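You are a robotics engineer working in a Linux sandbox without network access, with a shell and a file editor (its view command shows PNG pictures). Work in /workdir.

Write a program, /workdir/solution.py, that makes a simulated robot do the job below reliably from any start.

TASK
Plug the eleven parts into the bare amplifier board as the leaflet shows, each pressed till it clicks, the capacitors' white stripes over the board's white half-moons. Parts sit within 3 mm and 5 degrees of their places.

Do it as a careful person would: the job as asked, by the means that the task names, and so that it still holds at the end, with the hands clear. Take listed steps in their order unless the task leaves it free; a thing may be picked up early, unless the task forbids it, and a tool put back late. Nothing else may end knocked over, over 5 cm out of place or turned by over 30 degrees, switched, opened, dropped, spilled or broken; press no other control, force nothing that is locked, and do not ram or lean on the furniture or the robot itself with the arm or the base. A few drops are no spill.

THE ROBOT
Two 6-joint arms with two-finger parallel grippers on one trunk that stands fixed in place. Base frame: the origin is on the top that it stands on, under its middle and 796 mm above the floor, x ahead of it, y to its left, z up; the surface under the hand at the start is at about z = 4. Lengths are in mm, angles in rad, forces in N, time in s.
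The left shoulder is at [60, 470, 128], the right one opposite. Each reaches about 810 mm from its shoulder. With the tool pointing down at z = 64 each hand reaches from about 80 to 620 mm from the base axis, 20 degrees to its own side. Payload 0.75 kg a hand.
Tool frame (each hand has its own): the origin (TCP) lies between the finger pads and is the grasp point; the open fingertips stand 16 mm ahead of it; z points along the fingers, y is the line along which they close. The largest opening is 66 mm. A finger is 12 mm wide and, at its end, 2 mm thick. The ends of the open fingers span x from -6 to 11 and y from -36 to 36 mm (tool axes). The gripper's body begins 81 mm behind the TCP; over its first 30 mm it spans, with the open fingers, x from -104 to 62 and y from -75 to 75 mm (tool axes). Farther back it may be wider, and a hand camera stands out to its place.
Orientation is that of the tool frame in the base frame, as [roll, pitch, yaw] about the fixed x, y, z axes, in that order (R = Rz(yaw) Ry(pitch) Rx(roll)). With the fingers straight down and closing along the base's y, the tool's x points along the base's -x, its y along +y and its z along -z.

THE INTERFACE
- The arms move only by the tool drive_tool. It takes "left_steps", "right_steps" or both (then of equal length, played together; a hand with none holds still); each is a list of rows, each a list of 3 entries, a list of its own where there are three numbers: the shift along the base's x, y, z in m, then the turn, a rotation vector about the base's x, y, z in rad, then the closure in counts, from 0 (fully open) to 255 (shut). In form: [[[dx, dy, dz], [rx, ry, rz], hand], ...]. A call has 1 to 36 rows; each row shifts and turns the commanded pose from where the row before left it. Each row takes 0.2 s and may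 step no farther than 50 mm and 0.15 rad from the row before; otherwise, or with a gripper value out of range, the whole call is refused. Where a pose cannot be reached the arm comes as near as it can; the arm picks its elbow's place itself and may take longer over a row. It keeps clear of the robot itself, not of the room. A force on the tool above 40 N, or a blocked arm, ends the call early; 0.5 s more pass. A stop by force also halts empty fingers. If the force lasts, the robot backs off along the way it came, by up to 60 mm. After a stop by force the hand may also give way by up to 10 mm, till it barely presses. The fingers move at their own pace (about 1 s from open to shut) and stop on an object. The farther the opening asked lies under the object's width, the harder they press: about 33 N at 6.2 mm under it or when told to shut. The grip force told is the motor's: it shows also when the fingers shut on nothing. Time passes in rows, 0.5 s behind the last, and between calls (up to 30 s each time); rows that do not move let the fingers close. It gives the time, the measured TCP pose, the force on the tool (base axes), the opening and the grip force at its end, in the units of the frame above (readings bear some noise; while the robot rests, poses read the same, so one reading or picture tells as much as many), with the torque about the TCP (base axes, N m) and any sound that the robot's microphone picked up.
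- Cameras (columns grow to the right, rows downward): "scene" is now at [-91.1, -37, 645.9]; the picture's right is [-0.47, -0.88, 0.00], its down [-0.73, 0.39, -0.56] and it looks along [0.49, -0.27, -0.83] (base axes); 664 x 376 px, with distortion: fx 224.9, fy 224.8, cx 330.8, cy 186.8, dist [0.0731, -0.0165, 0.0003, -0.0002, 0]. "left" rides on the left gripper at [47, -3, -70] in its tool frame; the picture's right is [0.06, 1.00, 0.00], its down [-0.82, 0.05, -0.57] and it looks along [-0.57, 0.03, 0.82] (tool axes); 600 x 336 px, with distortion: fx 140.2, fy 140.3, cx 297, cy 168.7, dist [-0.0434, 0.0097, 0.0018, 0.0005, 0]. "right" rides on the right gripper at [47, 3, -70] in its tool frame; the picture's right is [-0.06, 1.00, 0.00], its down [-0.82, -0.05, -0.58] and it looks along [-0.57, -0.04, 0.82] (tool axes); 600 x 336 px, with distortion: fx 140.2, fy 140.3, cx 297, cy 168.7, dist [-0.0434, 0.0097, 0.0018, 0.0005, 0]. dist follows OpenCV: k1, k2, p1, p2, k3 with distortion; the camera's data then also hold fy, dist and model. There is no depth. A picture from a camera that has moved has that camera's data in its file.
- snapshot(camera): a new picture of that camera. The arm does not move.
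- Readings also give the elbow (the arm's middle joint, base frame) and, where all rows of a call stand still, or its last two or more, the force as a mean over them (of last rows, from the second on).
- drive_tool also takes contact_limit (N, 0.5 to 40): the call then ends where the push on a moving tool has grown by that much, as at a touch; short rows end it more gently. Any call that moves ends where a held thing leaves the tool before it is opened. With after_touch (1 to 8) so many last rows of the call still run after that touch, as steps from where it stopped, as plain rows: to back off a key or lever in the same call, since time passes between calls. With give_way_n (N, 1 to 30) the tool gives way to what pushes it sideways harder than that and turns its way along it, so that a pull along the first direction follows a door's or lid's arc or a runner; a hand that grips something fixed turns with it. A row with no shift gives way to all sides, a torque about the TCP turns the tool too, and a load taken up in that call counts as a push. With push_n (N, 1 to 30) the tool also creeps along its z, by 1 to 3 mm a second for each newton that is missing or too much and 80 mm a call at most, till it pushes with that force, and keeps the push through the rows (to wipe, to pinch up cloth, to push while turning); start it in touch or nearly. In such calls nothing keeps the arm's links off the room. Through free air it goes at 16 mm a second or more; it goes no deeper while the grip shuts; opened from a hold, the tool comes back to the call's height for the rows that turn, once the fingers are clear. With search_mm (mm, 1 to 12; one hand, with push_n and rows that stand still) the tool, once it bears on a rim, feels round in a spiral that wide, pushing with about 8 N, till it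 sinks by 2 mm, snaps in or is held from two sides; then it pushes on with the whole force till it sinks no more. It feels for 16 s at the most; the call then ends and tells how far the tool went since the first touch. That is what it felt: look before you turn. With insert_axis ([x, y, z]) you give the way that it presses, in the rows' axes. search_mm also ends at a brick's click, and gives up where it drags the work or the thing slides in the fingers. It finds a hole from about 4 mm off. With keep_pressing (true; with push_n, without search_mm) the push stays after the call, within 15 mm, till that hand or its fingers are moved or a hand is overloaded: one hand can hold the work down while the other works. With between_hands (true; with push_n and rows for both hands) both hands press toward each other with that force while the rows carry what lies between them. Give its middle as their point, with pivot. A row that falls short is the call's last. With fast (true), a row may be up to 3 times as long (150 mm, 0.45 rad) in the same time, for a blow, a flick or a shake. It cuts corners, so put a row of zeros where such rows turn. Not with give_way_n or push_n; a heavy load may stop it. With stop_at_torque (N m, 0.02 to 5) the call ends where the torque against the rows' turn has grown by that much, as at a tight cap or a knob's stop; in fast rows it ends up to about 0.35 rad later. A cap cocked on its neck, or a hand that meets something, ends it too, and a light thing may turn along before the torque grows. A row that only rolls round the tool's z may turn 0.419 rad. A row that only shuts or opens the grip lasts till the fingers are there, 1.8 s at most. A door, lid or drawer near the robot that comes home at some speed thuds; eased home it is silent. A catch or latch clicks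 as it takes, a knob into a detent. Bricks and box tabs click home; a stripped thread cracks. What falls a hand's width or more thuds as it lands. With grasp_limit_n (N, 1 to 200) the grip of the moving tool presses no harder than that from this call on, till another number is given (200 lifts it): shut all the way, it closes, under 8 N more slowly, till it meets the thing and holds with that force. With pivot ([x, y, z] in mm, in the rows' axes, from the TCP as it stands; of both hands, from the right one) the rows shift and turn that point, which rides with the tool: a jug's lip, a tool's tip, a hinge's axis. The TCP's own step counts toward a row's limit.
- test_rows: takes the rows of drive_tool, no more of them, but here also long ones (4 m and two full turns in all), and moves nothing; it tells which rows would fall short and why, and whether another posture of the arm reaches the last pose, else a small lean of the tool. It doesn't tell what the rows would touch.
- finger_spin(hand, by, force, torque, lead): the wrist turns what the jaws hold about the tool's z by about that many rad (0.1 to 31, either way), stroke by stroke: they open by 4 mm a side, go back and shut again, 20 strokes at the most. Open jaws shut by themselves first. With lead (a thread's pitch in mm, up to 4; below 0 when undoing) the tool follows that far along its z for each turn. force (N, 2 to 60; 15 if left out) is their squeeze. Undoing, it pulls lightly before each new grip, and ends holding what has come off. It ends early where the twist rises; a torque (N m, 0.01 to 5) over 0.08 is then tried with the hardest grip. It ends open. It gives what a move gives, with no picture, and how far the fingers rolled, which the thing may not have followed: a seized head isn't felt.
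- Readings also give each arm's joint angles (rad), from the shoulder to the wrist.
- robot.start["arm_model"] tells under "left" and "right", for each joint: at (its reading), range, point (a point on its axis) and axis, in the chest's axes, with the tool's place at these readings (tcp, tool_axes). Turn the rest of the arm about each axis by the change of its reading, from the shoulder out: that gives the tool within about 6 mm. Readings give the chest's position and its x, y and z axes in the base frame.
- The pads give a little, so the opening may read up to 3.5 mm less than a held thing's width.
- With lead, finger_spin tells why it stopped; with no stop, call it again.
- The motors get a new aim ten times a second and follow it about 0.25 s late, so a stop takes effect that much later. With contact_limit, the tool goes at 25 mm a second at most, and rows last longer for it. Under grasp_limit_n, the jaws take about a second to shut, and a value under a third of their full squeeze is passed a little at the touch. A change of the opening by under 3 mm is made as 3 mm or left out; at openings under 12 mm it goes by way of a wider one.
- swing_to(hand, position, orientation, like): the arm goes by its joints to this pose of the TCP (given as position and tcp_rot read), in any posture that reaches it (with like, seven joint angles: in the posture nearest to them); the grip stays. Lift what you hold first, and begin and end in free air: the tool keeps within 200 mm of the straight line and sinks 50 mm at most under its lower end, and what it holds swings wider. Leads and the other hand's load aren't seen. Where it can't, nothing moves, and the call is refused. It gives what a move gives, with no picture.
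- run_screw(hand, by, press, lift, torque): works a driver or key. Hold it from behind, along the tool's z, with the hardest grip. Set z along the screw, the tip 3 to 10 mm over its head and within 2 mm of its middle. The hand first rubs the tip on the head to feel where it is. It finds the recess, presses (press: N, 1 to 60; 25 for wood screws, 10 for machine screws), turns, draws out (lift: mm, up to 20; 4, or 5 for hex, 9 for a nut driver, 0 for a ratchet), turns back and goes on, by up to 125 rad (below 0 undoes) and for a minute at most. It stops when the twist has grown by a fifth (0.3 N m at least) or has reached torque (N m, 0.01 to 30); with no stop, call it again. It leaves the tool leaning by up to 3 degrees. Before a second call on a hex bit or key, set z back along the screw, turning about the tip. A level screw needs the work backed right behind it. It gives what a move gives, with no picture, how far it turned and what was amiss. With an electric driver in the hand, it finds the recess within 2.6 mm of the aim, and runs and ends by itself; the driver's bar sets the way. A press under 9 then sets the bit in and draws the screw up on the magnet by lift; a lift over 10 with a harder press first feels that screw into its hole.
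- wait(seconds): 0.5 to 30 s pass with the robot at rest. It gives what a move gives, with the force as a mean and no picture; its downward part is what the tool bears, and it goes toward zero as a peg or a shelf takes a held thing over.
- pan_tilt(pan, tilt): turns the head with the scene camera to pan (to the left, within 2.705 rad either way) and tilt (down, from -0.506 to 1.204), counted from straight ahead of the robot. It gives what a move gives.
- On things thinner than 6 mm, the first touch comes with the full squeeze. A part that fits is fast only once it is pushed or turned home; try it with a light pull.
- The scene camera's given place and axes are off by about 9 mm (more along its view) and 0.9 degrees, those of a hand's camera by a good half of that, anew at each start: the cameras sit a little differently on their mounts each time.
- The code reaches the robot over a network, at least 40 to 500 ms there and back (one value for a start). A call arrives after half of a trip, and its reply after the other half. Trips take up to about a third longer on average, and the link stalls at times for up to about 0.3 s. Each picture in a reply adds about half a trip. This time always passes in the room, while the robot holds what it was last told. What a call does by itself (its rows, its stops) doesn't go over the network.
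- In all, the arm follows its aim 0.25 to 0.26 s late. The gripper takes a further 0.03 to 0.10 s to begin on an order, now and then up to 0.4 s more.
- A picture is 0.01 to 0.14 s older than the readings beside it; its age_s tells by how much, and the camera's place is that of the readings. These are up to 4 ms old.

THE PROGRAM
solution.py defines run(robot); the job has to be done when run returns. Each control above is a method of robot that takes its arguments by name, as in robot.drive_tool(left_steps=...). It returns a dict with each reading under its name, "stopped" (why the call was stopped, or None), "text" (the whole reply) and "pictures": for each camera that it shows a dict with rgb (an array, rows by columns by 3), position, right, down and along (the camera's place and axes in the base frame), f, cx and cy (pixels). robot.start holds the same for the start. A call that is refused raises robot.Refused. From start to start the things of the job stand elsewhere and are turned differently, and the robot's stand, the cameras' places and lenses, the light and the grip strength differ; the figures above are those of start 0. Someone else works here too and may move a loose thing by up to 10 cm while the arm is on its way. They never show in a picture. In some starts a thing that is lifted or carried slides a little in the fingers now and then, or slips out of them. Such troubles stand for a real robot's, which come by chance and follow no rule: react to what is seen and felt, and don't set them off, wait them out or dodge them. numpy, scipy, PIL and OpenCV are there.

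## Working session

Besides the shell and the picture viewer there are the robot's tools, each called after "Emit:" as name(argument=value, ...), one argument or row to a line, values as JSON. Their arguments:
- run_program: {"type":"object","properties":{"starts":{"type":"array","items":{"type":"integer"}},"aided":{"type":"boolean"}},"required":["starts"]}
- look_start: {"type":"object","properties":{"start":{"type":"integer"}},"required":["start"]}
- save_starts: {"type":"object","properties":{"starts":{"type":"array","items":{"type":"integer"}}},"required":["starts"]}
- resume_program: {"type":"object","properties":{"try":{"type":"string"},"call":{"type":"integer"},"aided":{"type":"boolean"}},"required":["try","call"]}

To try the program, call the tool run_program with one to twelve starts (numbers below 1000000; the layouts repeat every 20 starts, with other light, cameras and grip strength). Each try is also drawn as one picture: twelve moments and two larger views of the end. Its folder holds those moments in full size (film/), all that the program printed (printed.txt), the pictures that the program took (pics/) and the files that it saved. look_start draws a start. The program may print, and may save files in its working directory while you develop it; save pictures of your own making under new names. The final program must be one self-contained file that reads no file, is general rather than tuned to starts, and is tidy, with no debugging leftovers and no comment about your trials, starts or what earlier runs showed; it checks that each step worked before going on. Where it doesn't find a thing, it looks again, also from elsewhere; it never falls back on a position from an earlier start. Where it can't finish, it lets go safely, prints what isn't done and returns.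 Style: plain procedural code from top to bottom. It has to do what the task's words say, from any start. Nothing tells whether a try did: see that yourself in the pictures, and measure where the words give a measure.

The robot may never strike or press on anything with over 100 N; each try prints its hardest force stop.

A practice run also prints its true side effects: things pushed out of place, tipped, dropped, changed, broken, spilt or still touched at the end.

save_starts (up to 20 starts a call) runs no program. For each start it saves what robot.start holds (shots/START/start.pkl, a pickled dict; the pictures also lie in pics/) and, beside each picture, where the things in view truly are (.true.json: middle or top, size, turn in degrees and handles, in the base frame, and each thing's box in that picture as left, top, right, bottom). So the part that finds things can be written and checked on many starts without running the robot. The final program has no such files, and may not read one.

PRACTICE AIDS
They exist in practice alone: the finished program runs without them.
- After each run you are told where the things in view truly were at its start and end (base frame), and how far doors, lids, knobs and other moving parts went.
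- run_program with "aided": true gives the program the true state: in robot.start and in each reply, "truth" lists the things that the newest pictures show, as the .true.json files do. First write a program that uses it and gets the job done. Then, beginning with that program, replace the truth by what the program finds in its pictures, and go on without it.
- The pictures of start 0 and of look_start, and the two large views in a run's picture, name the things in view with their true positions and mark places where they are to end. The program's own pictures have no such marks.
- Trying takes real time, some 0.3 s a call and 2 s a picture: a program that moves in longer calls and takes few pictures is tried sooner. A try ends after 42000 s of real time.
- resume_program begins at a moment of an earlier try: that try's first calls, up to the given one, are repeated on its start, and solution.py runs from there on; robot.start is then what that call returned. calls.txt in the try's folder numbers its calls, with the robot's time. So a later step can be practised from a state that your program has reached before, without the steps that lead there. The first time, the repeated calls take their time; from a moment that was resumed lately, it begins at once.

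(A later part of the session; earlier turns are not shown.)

```bash
cd /workdir && cat src/50_find.py
```

```text
# ---------------------------------------------------------------- finding the stands and the parts

# In the bench's frame, which is where the board lies at first.
TABLE_TOP = -25.6
MAT_TOP = -21.6
MAT_FRONT = -72.0
STAND_TOP = -9.2


def fixtures():
    return [{'shape': HOLDER, 'pose': WORLD['board']}] + WORLD['stands']


def resting_parts(but=None):
    return [part for part in WORLD['parts'] if part['pose'] is not None and part is not but]


def middle_of(part):
    return apply(part['pose'], part['shape']['middle'])


def lies_on(fixture, points):
    return np.all(abs(apply(inverse(fixture['pose']), points)[..., :2]) < fixture['shape']['hull'].max(0)[:2], -1)


def floor_under(points):
    """The height of the table, the mat, the stands or the board under points."""
    level = WORLD['bench'][2, 3] + np.where(apply(inverse(WORLD['bench']), points)[..., 0] > MAT_FRONT, MAT_TOP, TABLE_TOP)
    for fixture in fixtures():
        level = np.where(lies_on(fixture, points), fixture['pose'][2, 3], level)
    return level


def parts_mask(view):
    """The pixels that the known parts cover."""
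    mask = np.zeros(view['free'].shape, bool)
    for part in WORLD['parts']:
        placed = view['tool'] @ part['in hand'] if part is ARM[view['hand']]['held'] else part['pose']
        if placed is not None:
            mask |= cover(view, apply(placed, part['shape']['hull']))
    return grown(mask, 3)


def layers(views, points, images):
    """The images' values at a grid of points, for each view that looks down on them; NaN where it does not."""
    stack = []
    for view, image in zip(views, images):
        values, shown = sample(view, points, image)
        sight = points - view['camera'][:3, 3]
        distance = np.linalg.norm(sight, axis=-1)
        shown &= (-sight[..., 2] > 0.5 * distance) & (distance < 380) & (sight @ view['camera'][:3, 2] > 0)
        values[~shown] = np.nan
        stack.append(values)
    return np.array(stack)


def typical(stack, share=0.5):
    """The value that this share of the views stays under; zero where there is none."""
    ranks = np.round(np.maximum(np.isfinite(stack).sum(0) - 1, 0) * share).astype(int)
    return np.nan_to_num(np.take_along_axis(np.sort(stack, 0), ranks[None], 0)[0])


def mosaic(views, points):
    return typical(layers(views, points, [view['rgb'] / view['white'] for view in views]))


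def patches(views, point, radius, count, others):
    """Patches from the views that show a point best, from as different sides as may be."""
    offers = []
    for view in views:
        column, row = np.round(project(view, point)).astype(int)
        sight = view['camera'][:3, 3] - point
        distance = np.linalg.norm(sight)
        if 0 <= row < view['free'].shape[0] and 0 <= column < view['free'].shape[1] and view['free'][row, column] \
                and sight[2] > 0.4 * distance:
            offers.append([distance, sight / distance, view])
    pieces = []
    while offers and len(pieces) < count:
        _, direction, view = offers.pop(int(np.argmin([offer[0] for offer in offers])))
        piece = patch(view, point, radius, others)
        if piece is not None and piece['shown'].mean() > 0.5:
            pieces.append(piece)
            for offer in offers:
                offer[0] *= 1 + 0.5 * np.exp(-np.sum((offer[1] - direction) ** 2) / 0.15)
    return pieces


def find_stand(views, colour, guess, reach):
    """The pose of a stand near a guess, or None."""
    seen = mosaic(views, plane(guess, np.arange(-reach - 70, reach + 71, 2), np.arange(-reach - 90, reach + 91, 2)))
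    best = 0.3, None
    for angle in range(-20, 21, 2):
        x, y, _ = abs(plane(turn('z', -angle), np.arange(-70, 71, 2), np.arange(-90, 91, 2))).transpose(2, 0, 1)
        top = np.array(MATERIALS[colour][0]) * np.clip(abs(x - SLOTS[1]) / 4, 0.4, 0.9)[..., None]
        model = np.where(((x < STAND_SIZE[0]) & (y < STAND_SIZE[1]))[..., None], top, (0.68, 0.66, 0.62))
        weights = ((x < STAND_SIZE[0] + 6) & (y < STAND_SIZE[1] + 8)).astype(np.float32)
        scores = cv2.matchTemplate(seen, model.astype(np.float32), cv2.TM_CCOEFF_NORMED, mask=weights)
        _, score, _, (column, row) = cv2.minMaxLoc(np.nan_to_num(scores, posinf=0))
        if score > best[0]:
            best = score, guess @ shift(2 * row - reach, 2 * column - reach) @ turn('z', angle)
    if best[1] is None:
        return None
    pieces = patches(views, best[1][:3, 3], 100, 4, fixtures()[:1])
    return match(pieces, STANDS[colour], best[1], (4, 4, 0.1, 1e-4, 1e-4, 0.05), (2, 1, 0.5, 0, 0))[0]


def unlikeness(colours, material):
    """The squared distance of colours from a material's, in units of what is usual."""
    base, dimmest, brightest = MATERIALS[material]
    base = np.float32(base)
    lit = np.clip(colours @ base / (base @ base), dimmest, brightest)
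    return ((colours - lit[..., None] * base) ** 2).sum(-1) / (0.05 + 0.1 * lit * base.max()) ** 2


def likeness(view, material):
    """How much each pixel looks like a material. The cooler's metal is known by the ripple of its fins."""
    colours = view['rgb'] / view['white']
    if material != 'metal':
        return np.exp(-unlikeness(colours, material))
    grey = colours.max(2)
    ripple = cv2.morphologyEx(grey, cv2.MORPH_CLOSE, np.ones((3, 3), np.uint8)) - grey
    return cv2.blur(np.minimum(ripple * 10, 1), (3, 3)) * (grey - colours.min(2) < 0.15)


def peaks(votes, least):
    """The local maxima of a map, best first."""
    found = np.argwhere((votes == cv2.dilate(votes, np.ones((9, 9), np.uint8))) & (votes > least))
    return sorted(map(tuple, found), key=lambda peak: -votes[peak])


def coloured_spots(views, form):
    """The spots on the bench that look most like a kind of part."""
    points = plane(WORLD['bench'], np.arange(-220, 92, 2.0), np.arange(-340, 341, 2.0))
    points[..., 2] = floor_under(points)
    images = [likeness(view, form['key']) * ~parts_mask(view) for view in views]
    votes = np.max([typical(layers(views, points + (0, 0, height), images), 0.5) for height in (6, 13)], 0)
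    votes = cv2.GaussianBlur(votes, (0, 0), form['size'].mean() / 5)
    xx, yy, xy = (cv2.Sobel(votes, -1, dx, dy) for dx, dy in ((2, 0), (0, 2), (1, 1)))
    roundness = (-(xx + yy) - np.hypot(xx - yy, 2 * xy)) * form['size'].mean() ** 2 / 100
    return [points[peak] for peak in peaks(roundness, 0.03)]


def blocked_spots(views):
    """The spots where something stands over a slot."""
    spots = []
    for stand, x in itertools.product(WORLD['stands'], SLOTS):
        points = plane(stand['pose'], x + np.array([-5, 0, 5]), np.arange(-68, 69, 2.0))
        levels = layers(views, points, [view['rgb'].max(2) for view in views])
        depths = typical(1 - levels[:, 1] / np.maximum(levels[:, [0, 2]].min(1), 1), 0.8)
        hidden = cv2.GaussianBlur(1 - depths[None] / np.percentile(depths, 80), (0, 0), 3)
        spots += [points[1, peak[1]] for peak in peaks(hidden, 0.4)]
    return spots


def lying_attitudes(form):
    """The ways in which a part can lie on a flat top."""
    rolls = (0, 90) if len(form['turns']) > 1 else (0, 90, 180, 270)
    return [turn('y', 90) @ turn('z', roll) for roll in rolls] + [turn('y', 180)]


def laid(form, attitude_, point):
    """The pose of a part that rests in an attitude with its middle over a point."""
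    placed = shift(*point) @ attitude_ @ shift(*-form['middle'])
    return shift(z=floor_under(np.array(point, float)) - apply(placed, form['body'])[:, 2].min()) @ placed


def upright(placed):
    return placed[2, 2] > 0.95


def spreads_at(form, placed):
    """How far a resting part may be from its expected pose."""
    if upright(placed):
        return 3, 5, 0.15, 0.003, 0.003, 0.002 if form['kind'] == 'choke' else 0.1
    return 6, 6, 2, 0.1, 0.1, 0.3


def sweep(pieces, form, placed, shifts):
    """The best of these shifts of a placed shape, by how its colours stand out in the patches, and that score."""
    names = ['none'] + [solid['material'] for solid in form['solids'] for _ in solid['faces']]
    total, middle = 0, apply(placed, form['middle'])
    for piece in pieces:
        if 'gains' not in piece:
            size = len(piece['shown']) // 3 * 2 + 1
            plain = cv2.medianBlur(np.clip(piece['colours'] * 180, 0, 255).astype(np.uint8), size) / np.float32(180)
            oddness = np.log1p(((piece['colours'] - plain) ** 2).sum(2) / 0.12**2)
            usable = piece['shown'] & (piece['others'][::2, ::2] < 1 / np.linalg.norm(middle - piece['camera'][:3, 3]))
            piece['gains'] = {name: (np.minimum(oddness, 2) - np.log1p(unlikeness(piece['colours'], name)) * 1.3) * usable
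                              for name in set(names[1:])}
        labels = cast(piece, form, placed)[1][::2, ::2]
        scores = sum(cv2.filter2D(gains, -1, (np.array(names) == name)[labels].astype(np.float32),
                                  borderType=cv2.BORDER_CONSTANT) for name, gains in piece['gains'].items())
        local = apply(inverse(piece['camera']), np.r_[[middle], middle + shifts])
        flat = local[:, 1::-1] / local[:, 2:] / piece['pitch']
        total += map_coordinates(scores, (flat[1:] - flat[0]).T + len(scores) // 2, order=1) / max((labels > 0).sum(), 1)
    return shift(*shifts[np.argmax(total)]) @ placed, total.max() / len(pieces)


def guesses(views, form, point, others, reach=18):
    """The rough poses that a part near a point may have, each with its score, best first."""
    point = np.r_[point[:2], floor_under(point)]
    pieces = patches(views, point + (0, 0, 9), np.linalg.norm(form['size']) / 2 + reach, 3, others)
    if not pieces:
        return []
    steps = np.arange(-reach, reach + 1, 1.5)
    spots = point + corners(steps, steps, [0])
    spots[:, 2] = floor_under(spots)
    found = [sweep(pieces, form, laid(form, turn('z', yaw) @ attitude_, point), spots - point)
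             for attitude_ in lying_attitudes(form) for yaw in range(0, 360, 20)]
    for stand, x, angle in itertools.product(WORLD['stands'], SLOTS, (0,) if len(form['turns']) > 1 else (0, 180)):
        local = apply(inverse(stand['pose']), point)
        if abs(local[0] - x) < reach and abs(local[1]) < STAND_SIZE[1] + 10:
            placed, score = sweep(pieces, form, stand['pose'] @ shift(x, local[1]) @ turn('z', angle),
                                  corners(np.arange(-7.5, 8, 1.5), steps, [0]) @ stand['pose'][:3, :3].T)
            found.append((placed, score + 0.1))
    return sorted(found, key=lambda entry: -entry[1])


def recognise(views, form, rough, others):
    """Fits a part from rough poses. Gives each fit with its verdict, best first."""
    middle = apply(rough[0], form['middle'])
    pieces = patches(views, middle, np.linalg.norm(form['size']) / 2 + 8, 5, others)
    tries = [(guess, guess, None) for guess in rough]
    for count, blurs in ((20, (1, 0.5)), (7, (0.5, 0, 0, 0))):
        tries = [(guess, *match(pieces, form, guess, spreads_at(form, guess), blurs, placed))
                 for guess, placed, _ in tries[:count]]
        tries.sort(key=lambda entry: -entry[2][0] * (1.05 if upright(entry[0]) else 1))
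    return [entry[1:] for entry in tries]


def merit(form, placed, verdict):
    """How convincing a fit is; a true one comes to about one or more."""
    x, y, _ = apply(inverse(WORLD['bench']) @ placed, form['middle'])
    gain, misfit = verdict[:2] / max(verdict[2], 100)
    unusual = (x < -230 or x > 82 or abs(y) > 280) * (1.5 if form['key'] in ('black', 'metal') else 0.4)
    return (gain - max(0, misfit - 0.6) - unusual) / (1.0 if form['kind'] == 'cooler' else 2.3)


def difference(form, first, second):
    """How far apart two poses of a part are, in mm and in rad, allowing for its symmetry."""
    distance = np.linalg.norm(apply(first, form['middle']) - apply(second, form['middle']))
    return distance, min(np.linalg.norm(twist(inverse(first) @ second @ turn('z', angle))[3:]) for angle in form['turns'])


def adopt(part, fits):
    """Takes the best fit as a part's pose, and notes whether the other ways round fit clearly worse."""
    form, (placed, verdict) = part['shape'], fits[0]
    rivals = [other[0] for rival, other in fits if difference(form, placed, rival)[1] > 0.6
              and upright(rival) >= upright(placed)]
    part.update(pose=placed, merit=merit(form, placed, verdict), sure=max(rivals, default=0) < 0.97 * verdict[0])


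def search(views):
    """Finds, in these pictures, the parts whose place is not known."""
    for part in WORLD['parts']:
        if part['pose'] is not None:
            continue
        form, others = part['shape'], fixtures() + resting_parts()
        spots = coloured_spots(views, form)[:14 if form['key'] == 'black' else 4]
        spots = (blocked_spots(views) if form['key'] in ('black', 'metal') else []) + spots
        taken = [middle_of(other) for other in resting_parts()]
        best = 0.75, None
        for spot in spots:
            if any(np.hypot(*(spot - place)[:2]) < 11 for place in taken):
                continue
            rough = guesses(views, form, spot, others)
            if not rough or rough[0][1] < 0.1:
                continue
            fits = recognise(views, form, [placed for placed, _ in rough], others)
            middle = apply(fits[0][0], form['middle'])
            if all(np.hypot(*(middle - place)[:2]) > 11 for place in taken) and merit(form, *fits[0]) > best[0]:
                best = merit(form, *fits[0]), fits
                if best[0] > 1.12:
                    break
        if best[1] is not None:
            adopt(part, best[1])


# ---------------------------------------------------------------- what else is on the bench

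LEAFLET_FOOT = 82.0
LEAFLET_LEAN = 20.0


def find_leaflet(views):
    """The frame of the leaflet's foot: that of the leaning plane on which the pictures agree best."""
    greys = [view['rgb'].mean(2).astype(np.float32) for view in views]
    best = 0.3, WORLD['bench'] @ shift(LEAFLET_FOOT - 10, 0, MAT_TOP)
    for offset, yaw in itertools.product(range(-24, 25, 2), range(-4, 5, 2)):
        foot = WORLD['bench'] @ shift(LEAFLET_FOOT + offset, 70, MAT_TOP) @ turn('z', yaw)
        stack = layers(views, plane(foot @ turn('y', LEAFLET_LEAN - 90), np.arange(8, 130, 3), np.arange(-190, 190, 3)), greys)
        details = np.array([layer - cv2.GaussianBlur(layer, (7, 7), 2.5) for layer in stack])
        known = np.isfinite(details)
        details = np.where(known, details, 0)
        agreement = (details.sum(0) ** 2 - (details**2).sum(0)).sum() / ((known.sum(0) - 1) * (details**2).sum(0) + 1e-9).sum()
        if agreement > best[0]:
            best = agreement, foot
    return best[1]


def map_points():
    return plane(shift(*MAP_ORIGIN), np.arange(MAP_SHAPE[0]) * CELL, np.arange(MAP_SHAPE[1]) * CELL)


def bench_map(views):
    """The heights of the bench and of what lies about on it. Without pictures, all of it counts as crowded."""
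    points = map_points()
    heights = points[..., 2] = floor_under(points)
    x, y, _ = np.moveaxis(apply(inverse(WORLD['bench']), points), -1, 0)
    clutter = np.full(MAP_SHAPE, 55.0)
    if views:
        views = [dict(view, free=view['free'] & ~parts_mask(view)) for view in views]
        seen = mosaic(views, points + (0, 0, 3))
        odd = (np.ptp(seen, axis=2) > 0.17) | (seen.max(2) < 0.4)
        odd &= ~grown(heights > WORLD['bench'][2, 3] + MAT_TOP + 1, 6)
        for part in resting_parts():
            odd &= np.hypot(*np.moveaxis(points - middle_of(part), -1, 0)[:2]) > np.linalg.norm(part['shape']['size']) / 2
        thin, wide = (grown(~grown(~odd, pixels), pixels + spare) for pixels, spare in ((1, 1), (7, 6)))
        _, labels, boxes, _ = cv2.connectedComponentsWithStats(thin.astype(np.uint8))
        thin &= (boxes[:, 2:4].max(1) * CELL > 27)[labels]
        clutter = np.where(wide | (x > 90) | (abs(y) > 345), 55, np.where(thin, np.where(abs(y) > 290, 45, 16), 0))
    slope = apply(inverse(WORLD['leaflet']), points)[..., 0] / np.tan(np.radians(LEAFLET_LEAN))
    return np.maximum(np.maximum(heights, clutter), np.minimum(slope + 4, 300) * (abs(y - 70) < 240)).astype(np.float32)


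def height_map(but=None):
    """The heights of the bench, the stands, the board and the parts at rest."""
    heights = WORLD['heights'].copy()
    for thing in fixtures() + resting_parts(but):
        raise_map(heights, apply(thing['pose'], thing['shape']['hull']))
    return heights


# ---------------------------------------------------------------- looking round

# Where each hand looks, in the bench's frame, and its yaw and pitch.
SURVEY = {'right': ((-100, -60, 30, -10), (-110, -220, -30, 0), (-20, -150, 0, -25), (10, -240, -80, 0), (0, -170, 70, -20)),
          'left': ((-120, 120, -60, -15), (-130, 230, 10, 10), (-80, 170, 60, -10), (-20, 250, 0, -20),
                   (-10, 130, -20, -25), (30, 130, -80, -20), (40, 210, -90, 0), (-70, 200, -130, 0))}


def call_up(hand):
    """Makes room for a hand by parking the other one."""
    other = HANDS[1 - HANDS.index(hand)]
    if tool_pose(other)[1, 3] * SIDE[other] < 330 or tool_pose(other)[2, 3] < 200:
        park(other)


def survey(hand, twisted=0.0):
    """Takes pictures all over a hand's half of the bench, with the hand turned by so many degrees more."""
    call_up(hand)
    views = []
    for x, y, yaw, pitch in SURVEY[hand]:
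        goal = standpoint(hand, apply(WORLD['bench'], (x, y, STAND_TOP)), attitude(yaw + twisted, pitch), 150, 22)
        if goal is not None and travel(hand, goal):
            views.append(look(hand))
    return views


def nearer_hand(point):
    return 'left' if point[1] > max(WORLD['bench'][1, 3] + 100, -70) else 'right'


def look_from(hand, point, direction):
    """Takes a close picture of a point from about this direction, or gives None."""
    options = list(itertools.product(range(-180, 180, 30), (-35, -15, 5, 30), (12, 30), (110, 125, 145, 175, 220)))
    goals = np.array([aimed(hand, point, distance, attitude(yaw, pitch), drop) for yaw, pitch, drop, distance in options])
    joints = joints_for(hand, goals)
    distances = np.array(options)[:, 3]
    sights = ((goals @ ARM[hand]['eye'])[:, :3, 3] - point) / distances[:, None]
    costs = np.linalg.norm(sights - direction / np.linalg.norm(direction), axis=1) + distances / 150 \
        + 0.05 * abs(joints - ARM[hand]['joints']).max(1)
    good = reachable(joints, 0.08) & (headroom(widened(height_map(), 10), goals, hand_points(hand)) > 16)
    call_up(hand)
    for index in [index for index in np.argsort(costs) if good[index]][:4]:
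        if travel(hand, goals[index]):
            return look(hand)
    return None


def inspect(part):
    """Looks at a part from close by till it is plain how it rests. Where it is not there, its pose becomes None."""
    form, views, point = part['shape'], [], middle_of(part)
    hand = nearer_hand(point)
    telling = part['pose'][:3, 0 if abs(part['pose'][2, 2]) > 0.7 else 2] * (1, 1, 0)
    aside = np.cross(telling, (0, 0, 1))
    for direction in (telling, -telling, aside, -aside):
        view = look_from(hand, point, direction + (0, 0, 1.3))
        views += [view] if view else []
        if len(views) < 2:
            continue
        others = fixtures() + resting_parts(part)
        rough = [placed for placed, _ in guesses(views, form, point, others, 12)]
        if rough:
            adopt(part, recognise(views, form, rough, others))
            if part['sure'] and part['merit'] > 1:
                break
    part['inspected'] = True
    if len(views) >= 2 and part['merit'] < 0.75:
        part['pose'], WORLD['stale'] = None, True


def refit(part, views, slack=0.05):
    """Corrects a resting part's pose from pictures; gives False where they show that it is not there."""
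    form, placed = part['shape'], part['pose'].copy()
    pieces = patches(views, middle_of(part), np.linalg.norm(form['size']) / 2 + 8, 3, fixtures() + resting_parts(part))
    if upright(placed):
        placed[2, 3] = floor_under(placed[:3, 3])
    spreads = spreads_at(form, placed) if upright(placed) else (3, 3, 0.3, 0.02, 0.02, 0.08)
    fitted, verdict = match(pieces, form, placed, spreads, (2, 1, 0.5, 0, 0), slack=slack)
    if merit(form, fitted, verdict) < 0.55:
        return not pieces
    part['pose'] = fitted
    return True


def move_fixture(old, new, parts):
    for part in parts:
        part['pose'] = new @ inverse(old) @ part['pose']
    return new


def track_board(view, reach):
    """Corrects the pose of the board, and of the parts in it, from a picture; tells whether it was seen."""
    found = board_in_view(view, reach)
    if found is None:
        return False
    whiten = np.linalg.cholesky(np.linalg.inv(found[1] + np.diag([0.05] * 3 + [0.0005] * 3) ** 2)).T
    level = shift(z=WORLD['bench'][2, 3] - WORLD['board'][2, 3]) @ WORLD['board']

    def board(unknowns):
        return level @ pose(unknowns[:3] * (reach, reach, 0.7), unknowns[3:] * (0.002, 0.002, reach / 200))

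    def residuals(unknowns):
        return np.r_[whiten @ twist(inverse(board(unknowns) @ found[0]) @ view['camera']), unknowns]

    values = fit(residuals, np.zeros(6), 6) * (1, 1, 1, 0, 0, 1)
    inside = [part for part in resting_parts() if part['site'] is not None]
    WORLD['board'] = move_fixture(WORLD['board'], board(values), inside)
    return True


def locate_board(hand):
    """Looks for the board from well above. Gives the picture in which it was found, or None."""
    call_up(hand)
    for angles in CALIBRATION_ATTITUDES[hand][:4]:
        goal = standpoint(hand, WORLD['board'][:3, 3], attitude(*angles), 190, 28, 45)
        if goal is not None and travel(hand, goal):
            view = look(hand)
            if track_board(view, 110):
                return view
    return None


def track_stand(stand, view, point):
    """Corrects a stand's pose across its slots from their dark lines; tells whether the picture agrees with it."""
    xs, ys = np.arange(-60, 60.1, 0.25), np.arange(-69, 70, 3.0)
    points = plane(stand['pose'], xs, ys)
    colours, shown = sample(dict(view, free=view['free'] & ~parts_mask(view)), points)
    grey = colours.mean(2)
    dark = np.minimum(2.5 * (1 - grey / (cv2.morphologyEx(grey, cv2.MORPH_CLOSE, np.ones((33, 1))) + 1)), 1)
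    profile = np.r_[[-0.5] * 16, [1] * 17, [-0.5] * 16][:, None] / 17
    weights = cv2.erode(shown.astype(np.float32), np.ones((33, 1))) / (1 + np.sum((points - point) ** 2, -1) / 30**2)
    lines = cv2.filter2D(dark, -1, profile) * weights
    pivot = apply(inverse(stand['pose']), point)[1]
    moves = corners(np.arange(-20, 20.1, 0.25), np.arange(-0.1, 0.101, 0.005), [0])
    rows = [(slot + moves[:, :1] - moves[:, 1:2] * (ys - pivot) - xs[0]) * 4 for slot in SLOTS]
    scores, counts = (sum(map_coordinates(layer, [row, 0 * row + np.arange(len(ys))], order=1).sum(1) for row in rows)
                      for layer in (lines, weights))
    best = np.argmax(scores / (counts + 2) - 3 * moves[:, 1] ** 2)
    if scores[best] > 0.3 * counts[best] and counts[best] > 3:
        across, yaw, _ = moves[best]
        riders = [part for part in resting_parts() if abs(across) > 3 and lies_on(stand, middle_of(part))]
        stand['pose'] = move_fixture(stand['pose'], stand['pose'] @ pose((across, pivot, 0), (0, 0, yaw)) @ shift(y=-pivot), riders)
        return True
    return np.median(counts) < 4


def take_stock(views):
    """Finds the leaflet, the stands and the loose parts in pictures of the whole bench."""
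    WORLD['leaflet'] = find_leaflet(views)
    WORLD['stands'] = []
    for colour, y in (('pink', 200), ('white', -200)):
        placed = find_stand(views, colour, WORLD['bench'] @ shift(0, y, STAND_TOP), 120)
        if placed is not None:
            WORLD['stands'].append({'shape': STANDS[colour], 'pose': placed})
    for part in resting_parts():
        if part['site'] is None and not refit(part, views, 0.6):
            part['pose'] = None
    search(views)
    WORLD['heights'] = bench_map(views)


def look_round():
    """Goes over the whole bench again, from other sides each time."""
    WORLD['heights'] = bench_map([])
    WORLD['rounds'] += 1
    views = []
    for hand in ('right', 'left'):
        views += filter(None, [locate_board(hand)])
        views += survey(hand, (0, 25, -25)[WORLD['rounds'] % 3])
    if views:
        take_stock(views)
    WORLD['stale'] = False
```

```bash
cd /workdir && cat src/30_see.py; cat ed.py tv.sh tw.sh st.py; ls runs
```

```text
# ---------------------------------------------------------------- cameras

CAMERA_MOUNTS = {'left': pose((47.5, -3.1, -70.7), (-0.4899, -0.4615, 1.4593)),
                 'right': pose((47.5, 2.5, -69.2), (-0.4687, -0.4981, 1.5741))}
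MOUNT_ERRORS = np.array([3.5, 3.5, 6, 0.008, 0.008, 0.008])


def project(view, points, camera=None):
    """The pixels (column, row) at which a view shows points."""
    camera = view['camera'] if camera is None else camera
    local = (points - camera[:3, 3]) @ camera[:3, :3]
    depth = np.maximum(local[..., 2], 1e-3)
    x, y = local[..., 0] / depth, local[..., 1] / depth
    k1, k2, p1, p2, k3 = view['dist']
    r2 = np.minimum(x * x + y * y, 9 if view['hand'] else 3.5)
    scale = 1 + r2 * (k1 + r2 * (k2 + r2 * k3))
    return np.stack([view['f'] * (x * scale + 2 * p1 * x * y + p2 * (r2 + 2 * x * x)) + view['cx'],
                     view['fy'] * (y * scale + p1 * (r2 + 2 * y * y) + 2 * p2 * x * y) + view['cy']], -1)


def pixel_rays(view):
    """The direction that each pixel of a hand's camera looks in, in the camera's axes."""
    arm = ARM[view['hand']]
    if 'rays' not in arm:
        rows, columns = np.indices(view['rgb'].shape[:2])
        lens = np.array([[view['f'], 0, view['cx']], [0, view['fy'], view['cy']], [0, 0, 1]])
        flat = cv2.undistortPointsIter(np.stack([columns, rows], -1).reshape(-1, 1, 2).astype(float), lens,
                                       np.array(view['dist']), None, None, (cv2.TERM_CRITERIA_COUNT, 40, 0))
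        arm['rays'] = np.dstack([flat.reshape(*rows.shape, 2), np.ones(rows.shape)]).astype(np.float32)
    return arm['rays']


def cover(view, points, camera=None):
    """The pixels that a convex thing covers."""
    camera = view['camera'] if camera is None else camera
    mask = np.zeros(view['rgb'].shape[:2], np.uint8)
    local = apply(inverse(camera), points)
    if local[:, 2].min() > 3:
        ring = points[cv2.convexHull((local[:, :2] / local[:, 2:]).astype(np.float32), returnPoints=False)[:, 0]]
        outline = np.concatenate([np.linspace(a, b, 8) for a, b in zip(ring, np.roll(ring, -1, 0))])
        cv2.fillPoly(mask, [np.round(np.clip(project(view, outline, camera), -2000, 2000) * 8).astype(np.int32)], 1, shift=3)
    return mask > 0


def grown(mask, pixels):
    return cv2.dilate(mask.astype(np.uint8), cv2.getStructuringElement(cv2.MORPH_ELLIPSE, (2 * pixels + 1,) * 2)) > 0


def unhidden(view):
    """The pixels of a hand's picture that its own gripper leaves free."""
    hidden = pixel_rays(view)[..., 1] > 1.05
    hidden[[0, -1]] = hidden[:, [0, -1]] = True
    for side in (1, -1):
        sections = [finger_section(section, view['opening'], side) for section in FINGER]
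        for near, far in zip(sections, sections[1:]):
            hidden = hidden | cover(view, np.r_[near, far], ARM[view['hand']]['eye'])
        tip = project(view, sections[1][0], ARM[view['hand']]['eye']).astype(int)
        hidden[tip[1]:, slice(tip[0] + 25, None) if side > 0 else slice(0, max(tip[0] - 25, 0))] = True
    return ~grown(hidden, 2)


def place_view(view):
    """Works out where a hand's picture was taken from, by the present calibration."""
    view['tool'] = tool_pose(view['hand'], view['joints'])
    view['camera'] = view['tool'] @ ARM[view['hand']]['eye']
    view['free'] = unhidden(view)
    hue = ARM[view['hand']]['tint']
    view['white'] = hue * np.percentile((view['rgb'][view['free']][::7] / hue).min(1), 85).astype(np.float32)
    return view


def tint(views):
    """The colour cast of a camera, from the brightest pale things in its pictures."""
    casts = []
    for view in views:
        pixels = view['rgb'][view['free'] & (view['rgb'].max(2) < 253)][::7]
        white = np.median(pixels[pixels.min(1) >= np.percentile(pixels.min(1), 75)], 0)
        casts.append(white / white[1])
    return np.median(casts, 0).astype(np.float32)


def look(name):
    """Takes a picture with a hand's camera or the scene camera."""
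    picture = listen(WORLD['robot'].snapshot(camera=name))['pictures'][name]
    view = {key: picture[key] for key in ('rgb', 'f', 'fy', 'cx', 'cy', 'dist')}
    if name in HANDS:
        return place_view(dict(view, hand=name, joints=ARM[name]['joints'].copy(), opening=ARM[name]['opening']))
    axes = Rotation.from_matrix(np.c_[picture['right'], picture['down'], picture['along']])
    return dict(view, hand=None, camera=pose(picture['position'], axes.as_rotvec()),
                free=np.ones(picture['rgb'].shape[:2], bool))


def sample(view, points, image=None):
    """The colours at a grid of points, and which of these points the view shows."""
    pixels = project(view, points).astype(np.float32)
    colours = cv2.remap(view['rgb'] if image is None else image, pixels[..., 0], pixels[..., 1], cv2.INTER_LINEAR)
    shown = cv2.remap(view['free'].astype(np.uint8), pixels[..., 0], pixels[..., 1], cv2.INTER_NEAREST) > 0
    return colours.astype(np.float32), shown


def plane(frame, xs, ys):
    """A grid of points in the x-y plane of a frame."""
    return apply(frame, corners(xs, ys, [0])).reshape(len(xs), len(ys), 3)


def aimed(hand, point, distance, attitude, drop):
    """The tool's pose with this attitude whose camera has a point so many degrees below the fingertips."""
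    sight = apply(attitude @ ARM[hand]['eye'] @ turn('x', drop), [0, 0, distance]) - attitude[:3, 3]
    result = attitude.copy()
    result[:3, 3] = point - sight
    return result


# ---------------------------------------------------------------- where each camera sits on its hand

FINGER_EDGES = (((-22, 5.8, -40), (-2.2, 0.3, 13.8), 20), ((0.5, 0.1, 16), (6.3, 0.1, 16), 5),
                ((8.6, 2.9, 14.2), (14.9, 15.9, -16.4), 14))


def find_edges(image, pixels, normals, reach):
    """Moves pixels along their normals onto the step from dark to bright; tells where the step is clean."""
    offsets = np.arange(-reach - 4, reach + 4.01, 0.25)
    probes = pixels[:, None] + normals[:, None] * offsets[:, None]
    levels = map_coordinates(image, [probes[..., 1], probes[..., 0]], order=1, mode='nearest')
    steepest = ((levels[:, 8:] - levels[:, :-8]) * (levels[:, :-8] < 110))[:, 12:-12].argmax(1) + 16
    steps = np.take_along_axis(levels, steepest[:, None] + np.arange(-12, 13), 1)
    dark, bright = steps[:, :3].mean(1), steps[:, -3:].mean(1)
    found = offsets[steepest] + 3.125 - (steps - dark[:, None]).sum(1) / np.maximum(bright - dark, 1) / 4
    return pixels + normals * found[:, None], (bright - dark > 60) & (np.diff(steps).min(1) > -2.5)


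def calibrate_eye(hand, views):
    """Finds the camera's pose on the hand from the outline of the fingers; tells whether they were seen well."""
    values = np.zeros(6)
    points = np.concatenate([np.linspace(a, b, count) for a, b, count in FINGER_EDGES])
    along = np.concatenate([np.tile(np.subtract(b, a), (count, 1)) for a, b, count in FINGER_EDGES])

    def eye(unknowns):
        return CAMERA_MOUNTS[hand] @ nudge(unknowns * MOUNT_ERRORS)

    def residuals(unknowns):
        return np.concatenate([((project(view, edge, eye(unknowns)) - pixels) * normals).sum(1) / 0.15
                               for view, edge, pixels, normals in found] + [unknowns])

    for reach in (24, 16, 8, 4, 2):
        found = []
        for view, side in itertools.product(views, (1, -1)):
            edge = (points + [0, view['opening'] / 2, 0]) * [1, side, 1]
            pixels = project(view, edge, eye(values))
            tangents = project(view, edge + along * [1, side, 1] * 1e-3, eye(values)) - pixels
            normals = side * tangents[:, ::-1] * [1, -1] / np.linalg.norm(tangents, axis=1)[:, None]
            pixels, clean = find_edges(view['rgb'].max(2).astype(np.float32), pixels, normals, reach)
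            found.append((view, edge[clean], pixels[clean], normals[clean]))
        values = fit(residuals, values, 6)
    ARM[hand]['eye'] = eye(values)
    return np.sum(np.abs(residuals(values)) < 2.5) > 70


# ---------------------------------------------------------------- the board

# The board's frame lies in the middle of its top, with x toward the leaflet and y to the left.
BOARD_TOP = 25.0
BOARD_SIZE = (55, 84)
# Kind of part, the middle of its place, the distance of its two holes, and the printed outline's size along x and y.
SITES = (('terminal', -36, -20, 15, 14.7, 26.8), ('terminal', -36, -64, 15, 14.7, 26.8),
         ('relay', -36, 62, 13, 18.2, 21.7), ('relay', -36, 22, 13, 18.2, 21.7),
         ('film capacitor', 0, 10, 17.5, 14.7, 26), ('choke', 0, 58, 8, 19.7, 19.7),
         ('blue capacitor', 0, -46, 7, 19.8, 19.8),
         ('cooler', 36, -66, 11, 24.9, 19.8), ('transformer', 36, 58, 20, 27, 33),
         ('tall capacitor', 36, 10, 10, 24.8, 24.8), ('tall capacitor', 36, -28, 10, 24.8, 24.8))
STRIPED = ('blue capacitor', 'tall capacitor')
PRINT_CELL = 0.2


def board_print():
    """How white each spot of the board is, from -60 to 60 in x and from -90 to 90 in y."""
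    xs, ys = np.meshgrid(np.arange(-60, 60.01, PRINT_CELL), np.arange(-90, 90.01, PRINT_CELL), indexing='ij')
    white = np.zeros(xs.shape)

    def inside(distance):
        return np.clip(0.5 - distance / PRINT_CELL, 0, 1)

    for kind, x, y, spacing, depth, width in SITES:
        dx, dy = xs - x, ys - y
        rim = np.hypot(dx, dy) - width / 2 if depth == width else np.maximum(abs(dx) - depth / 2, abs(dy) - width / 2)
        white = np.maximum(white, inside(abs(rim) - 0.35))
        if kind in STRIPED:
            white = np.maximum(white, inside(np.maximum(rim, dy)))
        for radius, level in ((2.9, 0.6), (1.6, -0.15)):
            white += (level - white) * inside(np.hypot(dx, abs(dy) - spacing / 2) - radius)
    return cv2.GaussianBlur(white.astype(np.float32), (0, 0), 1.2)


BOARD_PRINT = board_print()


def greenness(colours):
    red, green, blue = np.moveaxis(colours, -1, 0)
    return np.clip((green - np.maximum(red, 0.85 * blue)) / (green + 10) * 8 - 1, -1, 1)


def spot_board(view, guess, reach, angles, scales, step):
    """The board's pose near a guess, from its green face; also the picture's scale and the match, up to 1."""
    xs, ys = np.arange(-reach - 70, reach + 70.1, step), np.arange(-reach - 100, reach + 100.1, step)
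    colours, shown = sample(view, plane(guess, xs, ys))
    seen = (greenness(colours) * shown).astype(np.float32)
    white = cv2.GaussianBlur(BOARD_PRINT, (0, 0), step / PRINT_CELL / 2)
    best = -1e9, guess, 1.0
    for angle, scale in itertools.product(angles, scales):
        grid = plane(turn('z', -angle), np.arange(-70, 70.1, step), np.arange(-100, 100.1, step)) / scale
        face = 1 - 3 * map_coordinates(white, [(grid[..., 0] + 60) / PRINT_CELL, (grid[..., 1] + 90) / PRINT_CELL], order=1)
        beyond = np.maximum(abs(grid[..., 0]) - BOARD_SIZE[0], abs(grid[..., 1]) - BOARD_SIZE[1])
        model = np.where(beyond < 0, np.maximum(face, -1), -1.0 * (beyond < 10)).astype(np.float32)
        scores = cv2.matchTemplate(seen, model, cv2.TM_CCORR) / np.sqrt(np.abs(model).sum() * 23000 / step**2)
        _, score, _, (column, row) = cv2.minMaxLoc(scores)
        if score > best[0]:
            best = score, guess @ shift(row * step - reach, column * step - reach) @ turn('z', angle), scale
    return best[1], best[2], best[0]


def align_board(view, camera, usable, blurs):
    """Refines a camera's pose in the board's frame on the print. Gives the pose and its information, or None."""
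    smooth = cv2.GaussianBlur(view['rgb'].astype(np.float32), (0, 0), 1.0)
    plain = ((smooth[..., 1] > 1.25 * smooth[..., 0]) | (smooth.min(2) > 90)).astype(np.uint8)
    usable = usable & ~grown(cv2.morphologyEx(plain, cv2.MORPH_CLOSE, np.ones((7, 7), np.uint8)) == 0, 2)
    left, top, width, height = cv2.boundingRect((cover(view, corners((-70, 70), (-100, 100), [0]), camera) & usable).astype(np.uint8))
    if width * height < 900:
        return None
    window = np.s_[top:top + height, left:left + width]
    rays, usable, red = pixel_rays(view)[window], usable[window], view['rgb'][window][..., 0].astype(np.float32)
    for blur in blurs:
        directions = rays @ camera[:3, :3].T.astype(np.float32)
        hits = (camera[:3, 3] - directions * camera[2, 3] / np.minimum(directions[..., 2:], -1e-3)).astype(np.float32)
        mask = usable & (abs(hits[..., 0]) < BOARD_SIZE[0] - 2) & (abs(hits[..., 1]) < BOARD_SIZE[1] - 2)
        if mask.sum() < 600:
            return None
        fine = cv2.resize((hits[..., :2] + np.float32([60, 90])) / np.float32(PRINT_CELL), None, fx=3, fy=3)
        model = cv2.remap(BOARD_PRINT, fine[..., 1], fine[..., 0], cv2.INTER_LINEAR)
        model, image = cv2.GaussianBlur(cv2.resize(model, (width, height), interpolation=cv2.INTER_AREA), (0, 0), 0.8), red
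        if blur:
            share = cv2.GaussianBlur(mask.astype(np.float32), (0, 0), blur) + 1e-6
            model, image = (cv2.GaussianBlur(layer * mask, (0, 0), blur) / share for layer in (model, red))
        points, slope = hits[mask].astype(float), np.stack(np.gradient(model)[::-1], -1)[mask]
        pixels = project(view, points, camera)
        terms = [model[mask], np.ones(len(points)), points[:, 0] / 50, points[:, 1] / 80]
        for step in np.diag([0.1] * 3 + [1e-3] * 3):
            terms.append(((pixels - project(view, points, camera @ nudge(step))) * slope).sum(1) / step.max())
        terms, weights = np.array(terms), np.ones(len(points))
        for _ in range(3):
            normal = (terms * weights) @ terms.T + np.diag([1e-6] * 4 + [1e-4] * 3 + [1] * 3)
            solution = np.linalg.solve(normal, (terms * weights) @ image[mask])
            misfit = image[mask] - solution @ terms
            weights = 1 / (1 + (misfit / (4 * np.median(abs(misfit)) + 3)) ** 2)
        camera = camera @ nudge(solution[4:] / max(solution[0], 60))
    if np.corrcoef(model[mask], image[mask])[0, 1] < 0.75:
        return None
    spread = np.linalg.inv(normal)[4:, 4:] * (3.5 * misfit.std() / solution[0]) ** 2
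    return camera, spread


def board_in_view(view, reach):
    """The camera's pose in the board's frame and its covariance, or None; the board is within reach of where expected."""
    usable = view['free'] & ~parts_mask(view)
    camera = inverse(WORLD['board']) @ view['camera']
    if reach > 4:
        found, scale, _ = spot_board(view, WORLD['board'], reach, (-8, -4, 0, 4, 8), (0.9, 0.95, 1, 1.05, 1.1), 2.0)
        camera = inverse(found) @ view['camera']
        camera[:3, 3] /= scale
    return align_board(view, camera, usable, (4, 3, 2, 2, 1.5, 1, 0.5, 0, 0) if reach > 4 else (2, 1, 0.5, 0, 0))


# ---------------------------------------------------------------- calibrating the arms on the board

# Yaw, pitch and roll of the hands, from straight down, for the pictures of the board.
CALIBRATION_ATTITUDES = {'right': ((0, -10, 0), (-10, -5, 28), (-40, 8, 0), (-85, -5, -10), (10, -30, -15), (50, 0, 0),
                                   (95, -30, 0), (150, 0, -25)),
                         'left': ((-50, -35, 0), (-10, -10, -30), (25, -5, -35), (-85, -35, 0), (-130, -15, 30),
                                  (-170, 0, 35))}
BOARD_ERRORS = np.array([15, 15, 1.5, 0.04])


def attitude(yaw, pitch=0.0, roll=0.0):
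    return turn('z', yaw) @ turn('y', pitch) @ turn('x', roll) @ DOWN


def solve_arms(sightings, rough):
    """Fits the board's pose and both arms' errors to the pictures of the board."""
    def board(unknowns):
        x, y, z, yaw = unknowns[:4] * BOARD_ERRORS
        return rough @ pose((x, y, z), (0, 0, yaw))

    def errors(unknowns, hand):
        return unknowns[4:].reshape(2, -1)[HANDS.index(hand)] * ARM_ERRORS

    def residuals(unknowns):
        misfits = [unknowns]
        for view, camera, whiten in sightings:
            hand = view['hand']
            expected = tool_pose(hand, view['joints'], errors(unknowns, hand)) @ ARM[hand]['eye']
            misfits.append(whiten @ twist(inverse(board(unknowns) @ camera) @ expected))
        return np.concatenate(misfits)

    values = fit(residuals, np.zeros(4 + 2 * len(ARM_ERRORS)), 4)
    WORLD['board'] = WORLD['bench'] = board(values)
    for hand in HANDS:
        ARM[hand]['errors'] = errors(values, hand)
    return residuals(values)


def standpoint(hand, point, attitude_, nearest, drop, room=25.0):
    """The nearest pose with this attitude from which a hand sees a point, or None."""
    heights, points = widened(height_map(), 10), hand_points(hand)
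    for distance in np.arange(nearest, nearest + 260, 15):
        goal = aimed(hand, point, distance, attitude_, drop)
        if reachable(joints_for(hand, goal), 0.05) and headroom(heights, goal, points) > room:
            return goal
    return None


def calibrate_hand(hand, sightings, rough):
    """Calibrates one camera on its fingers and one arm on the board. Gives the pictures, or None."""
    views = []
    for x, y in ((190, 130), (160, 60), (170, 220)):
        if travel(hand, shift(x, y * SIDE[hand], 140) @ attitude(0, 35)):
            for opening in (26, WIDEST):
                set_opening(hand, opening)
                views.append(look(hand))
            if calibrate_eye(hand, views[-2:]):
                break
    else:
        return None
    count = 0
    for angles in CALIBRATION_ATTITUDES[hand]:
        goal = standpoint(hand, WORLD['board'][:3, 3], attitude(*angles), 150 if count else 220, 28)
        if goal is None or not travel(hand, goal):
            continue
        views.append(look(hand))
        found = board_in_view(views[-1], 24 if count else 60)
        if found is not None:
            whiten = np.linalg.cholesky(np.linalg.inv(found[1] + np.diag([0.15] * 3 + [0.0008] * 3) ** 2)).T
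            sightings.append((views[-1], found[0], whiten))
            solve_arms(sightings, rough)
            count += 1
    return views if count >= 3 else None


def find_board():
    """The board's rough pose from the scene camera, or None."""
    for pan, tilt in ((-0.2, 0.95), (0.3, 0.9), (-0.7, 0.9)):
        read(WORLD['robot'].pan_tilt(pan=pan, tilt=tilt))
        view = look('scene')
        found, _, score = spot_board(view, shift(360, 0, BOARD_TOP), 330, range(-30, 31, 3), [1.0], 3.0)
        if score > 0.5:
            return found
    return None
def sub(path,old,new,cnt=1):
    path='src/'+path; s=open(path).read(); assert old in s,(path,old[:60]); open(path,'w').write(s.replace(old,new,cnt))
def cut(path,start,end,new):
    path='src/'+path; s=open(path).read(); a=s.index(start); b=len(s) if end is None else s.index(end,a); open(path,'w').write(s[:a]+new+s[b:])
B,M,E,H,F,P,G,J='10_base.py','20_move.py','30_see.py','40_shapes.py','50_find.py','60_plan.py','65_handle.py','70_main.py'
#!/bin/bash
# compact trace: tv.sh RUN FROM TO
awk -v a=$2 -v b=$3 '($1+0>=a && $1+0<=b && $1 ~ /^[0-9]+$/)' runs/$1/trace.txt | grep -vE "\[1[0-9]\] 0.60|set_opening|locate_board|< fill|- plan|bear .* 0 =" | sed -E 's/ +/ /g; s/\[ /[/g; s/ \]/]/g; s/view = None //; s/toolx.*//; s/(poke [a-z]+) [a-z]+T[^]]*\]\/[-0-9]+\/[-0-9]+/\1/; s/dict view \[[^]]*\]//; s/-0\. /0 /g; s/0\. /0 /g' | cut -c1-150
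#!/bin/bash
./tv.sh $1 $2 $3 | grep -v "track_board view [0-9]* = True \[[-]*0[.0-9]* [-]*0[.0-9]* " | grep -v "refit.*True \[[-]*0[.0-9]* [-]*0[.0-9]* " | grep -v "< pick = True\|< put = True" | awk '/poke/{n++; if(n>3) next} !/poke|measure|track/{n=0} {print}' | sed -E 's/ op [0-9.]+ (g[-0-9.]+ m[0-9.]+ n[0-9]+) .*/ \1/; s/\[view\] = //; s/^([0-9]+) [0-9.]+/\1/; s/(inspect) .* = None /\1 /' | cut -c1-112
import pickle, numpy as np, cv2, plain as S
from dv import save, sheet
np.set_printoptions(precision=2,suppress=True,linewidth=200)
def states(run):
    out=[]
    with open(f'runs/{run}/states.pkl','rb') as f:
        while True:
            try: out.append(pickle.load(f))
            except EOFError: return out
def pics(run):
    """call number -> (hand, picture, joints, opening)"""
    from dv import toolT
    out={}; i=0; last=None
    with open(f'runs/{run}/log.pkl','rb') as f:
        while True:
            try: n,k,o=pickle.load(f)
            except EOFError: return out
            i+=1
            if 'left_position' in o: last=o
            if n=='snapshot' and k['camera']!='scene':
                h=k['camera']; p=o['pictures'][h]; out[i]=dict({a:p[a] for a in ('rgb','f','fy','cx','cy','dist')},hand=h,joints=S.backward(h,toolT(last,h)),opening=last[h+'_opening'],n=i)
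def enter(st,heights=None):
    tag,n,A,W,H=pickle.loads(pickle.dumps(st))
    for h in S.HANDS:
        rays=S.ARM[h].get('rays'); S.ARM[h]=A[h]
        if rays is not None: S.ARM[h]['rays']=rays
    S.WORLD.clear(); S.WORLD.update(W)
    for p in W['parts']: p['shape']=S.SHAPES[p['shape']['kind']]
    if H is not None or heights is not None: S.WORLD['heights']=(H if H is not None else heights).astype(np.float32)
def view(P,n): return S.place_view(dict(P[n]))
def newrun():
    for h in S.HANDS: S.ARM[h].pop('rays',None)
def model(piece,form,placed):
    near,lab=S.cast(piece,form,placed); im=cv2.resize(np.clip(piece['colours']*220,0,255).astype(np.uint8),None,fx=4,fy=4,interpolation=cv2.INTER_CUBIC)
    lab=cv2.resize(lab.astype(np.uint8),im.shape[:2],interpolation=cv2.INTER_NEAREST); names=np.array([0]+[k+1 for k,s in enumerate(form['solids']) for _ in s['faces']])
    g=lab if len(form['solids'][0]['faces'])<8 else names[lab]
    e=(g!=np.roll(g,1,0))|(g!=np.roll(g,1,1)); o=im.copy(); o[e]=(255,0,255); return im,o
002_start1
003_start12
004_start12
005_start11
005_start32
005_start4
006_start12
006_start2
006_start3
007_start12
008_start22
008_start24
008_start28
008_start31
008_start40
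008_start43
009_start12
009_start22
010_start12
010_start22
011_start41
011_start42
011_start44
011_start46
011_start47
011_start52
```

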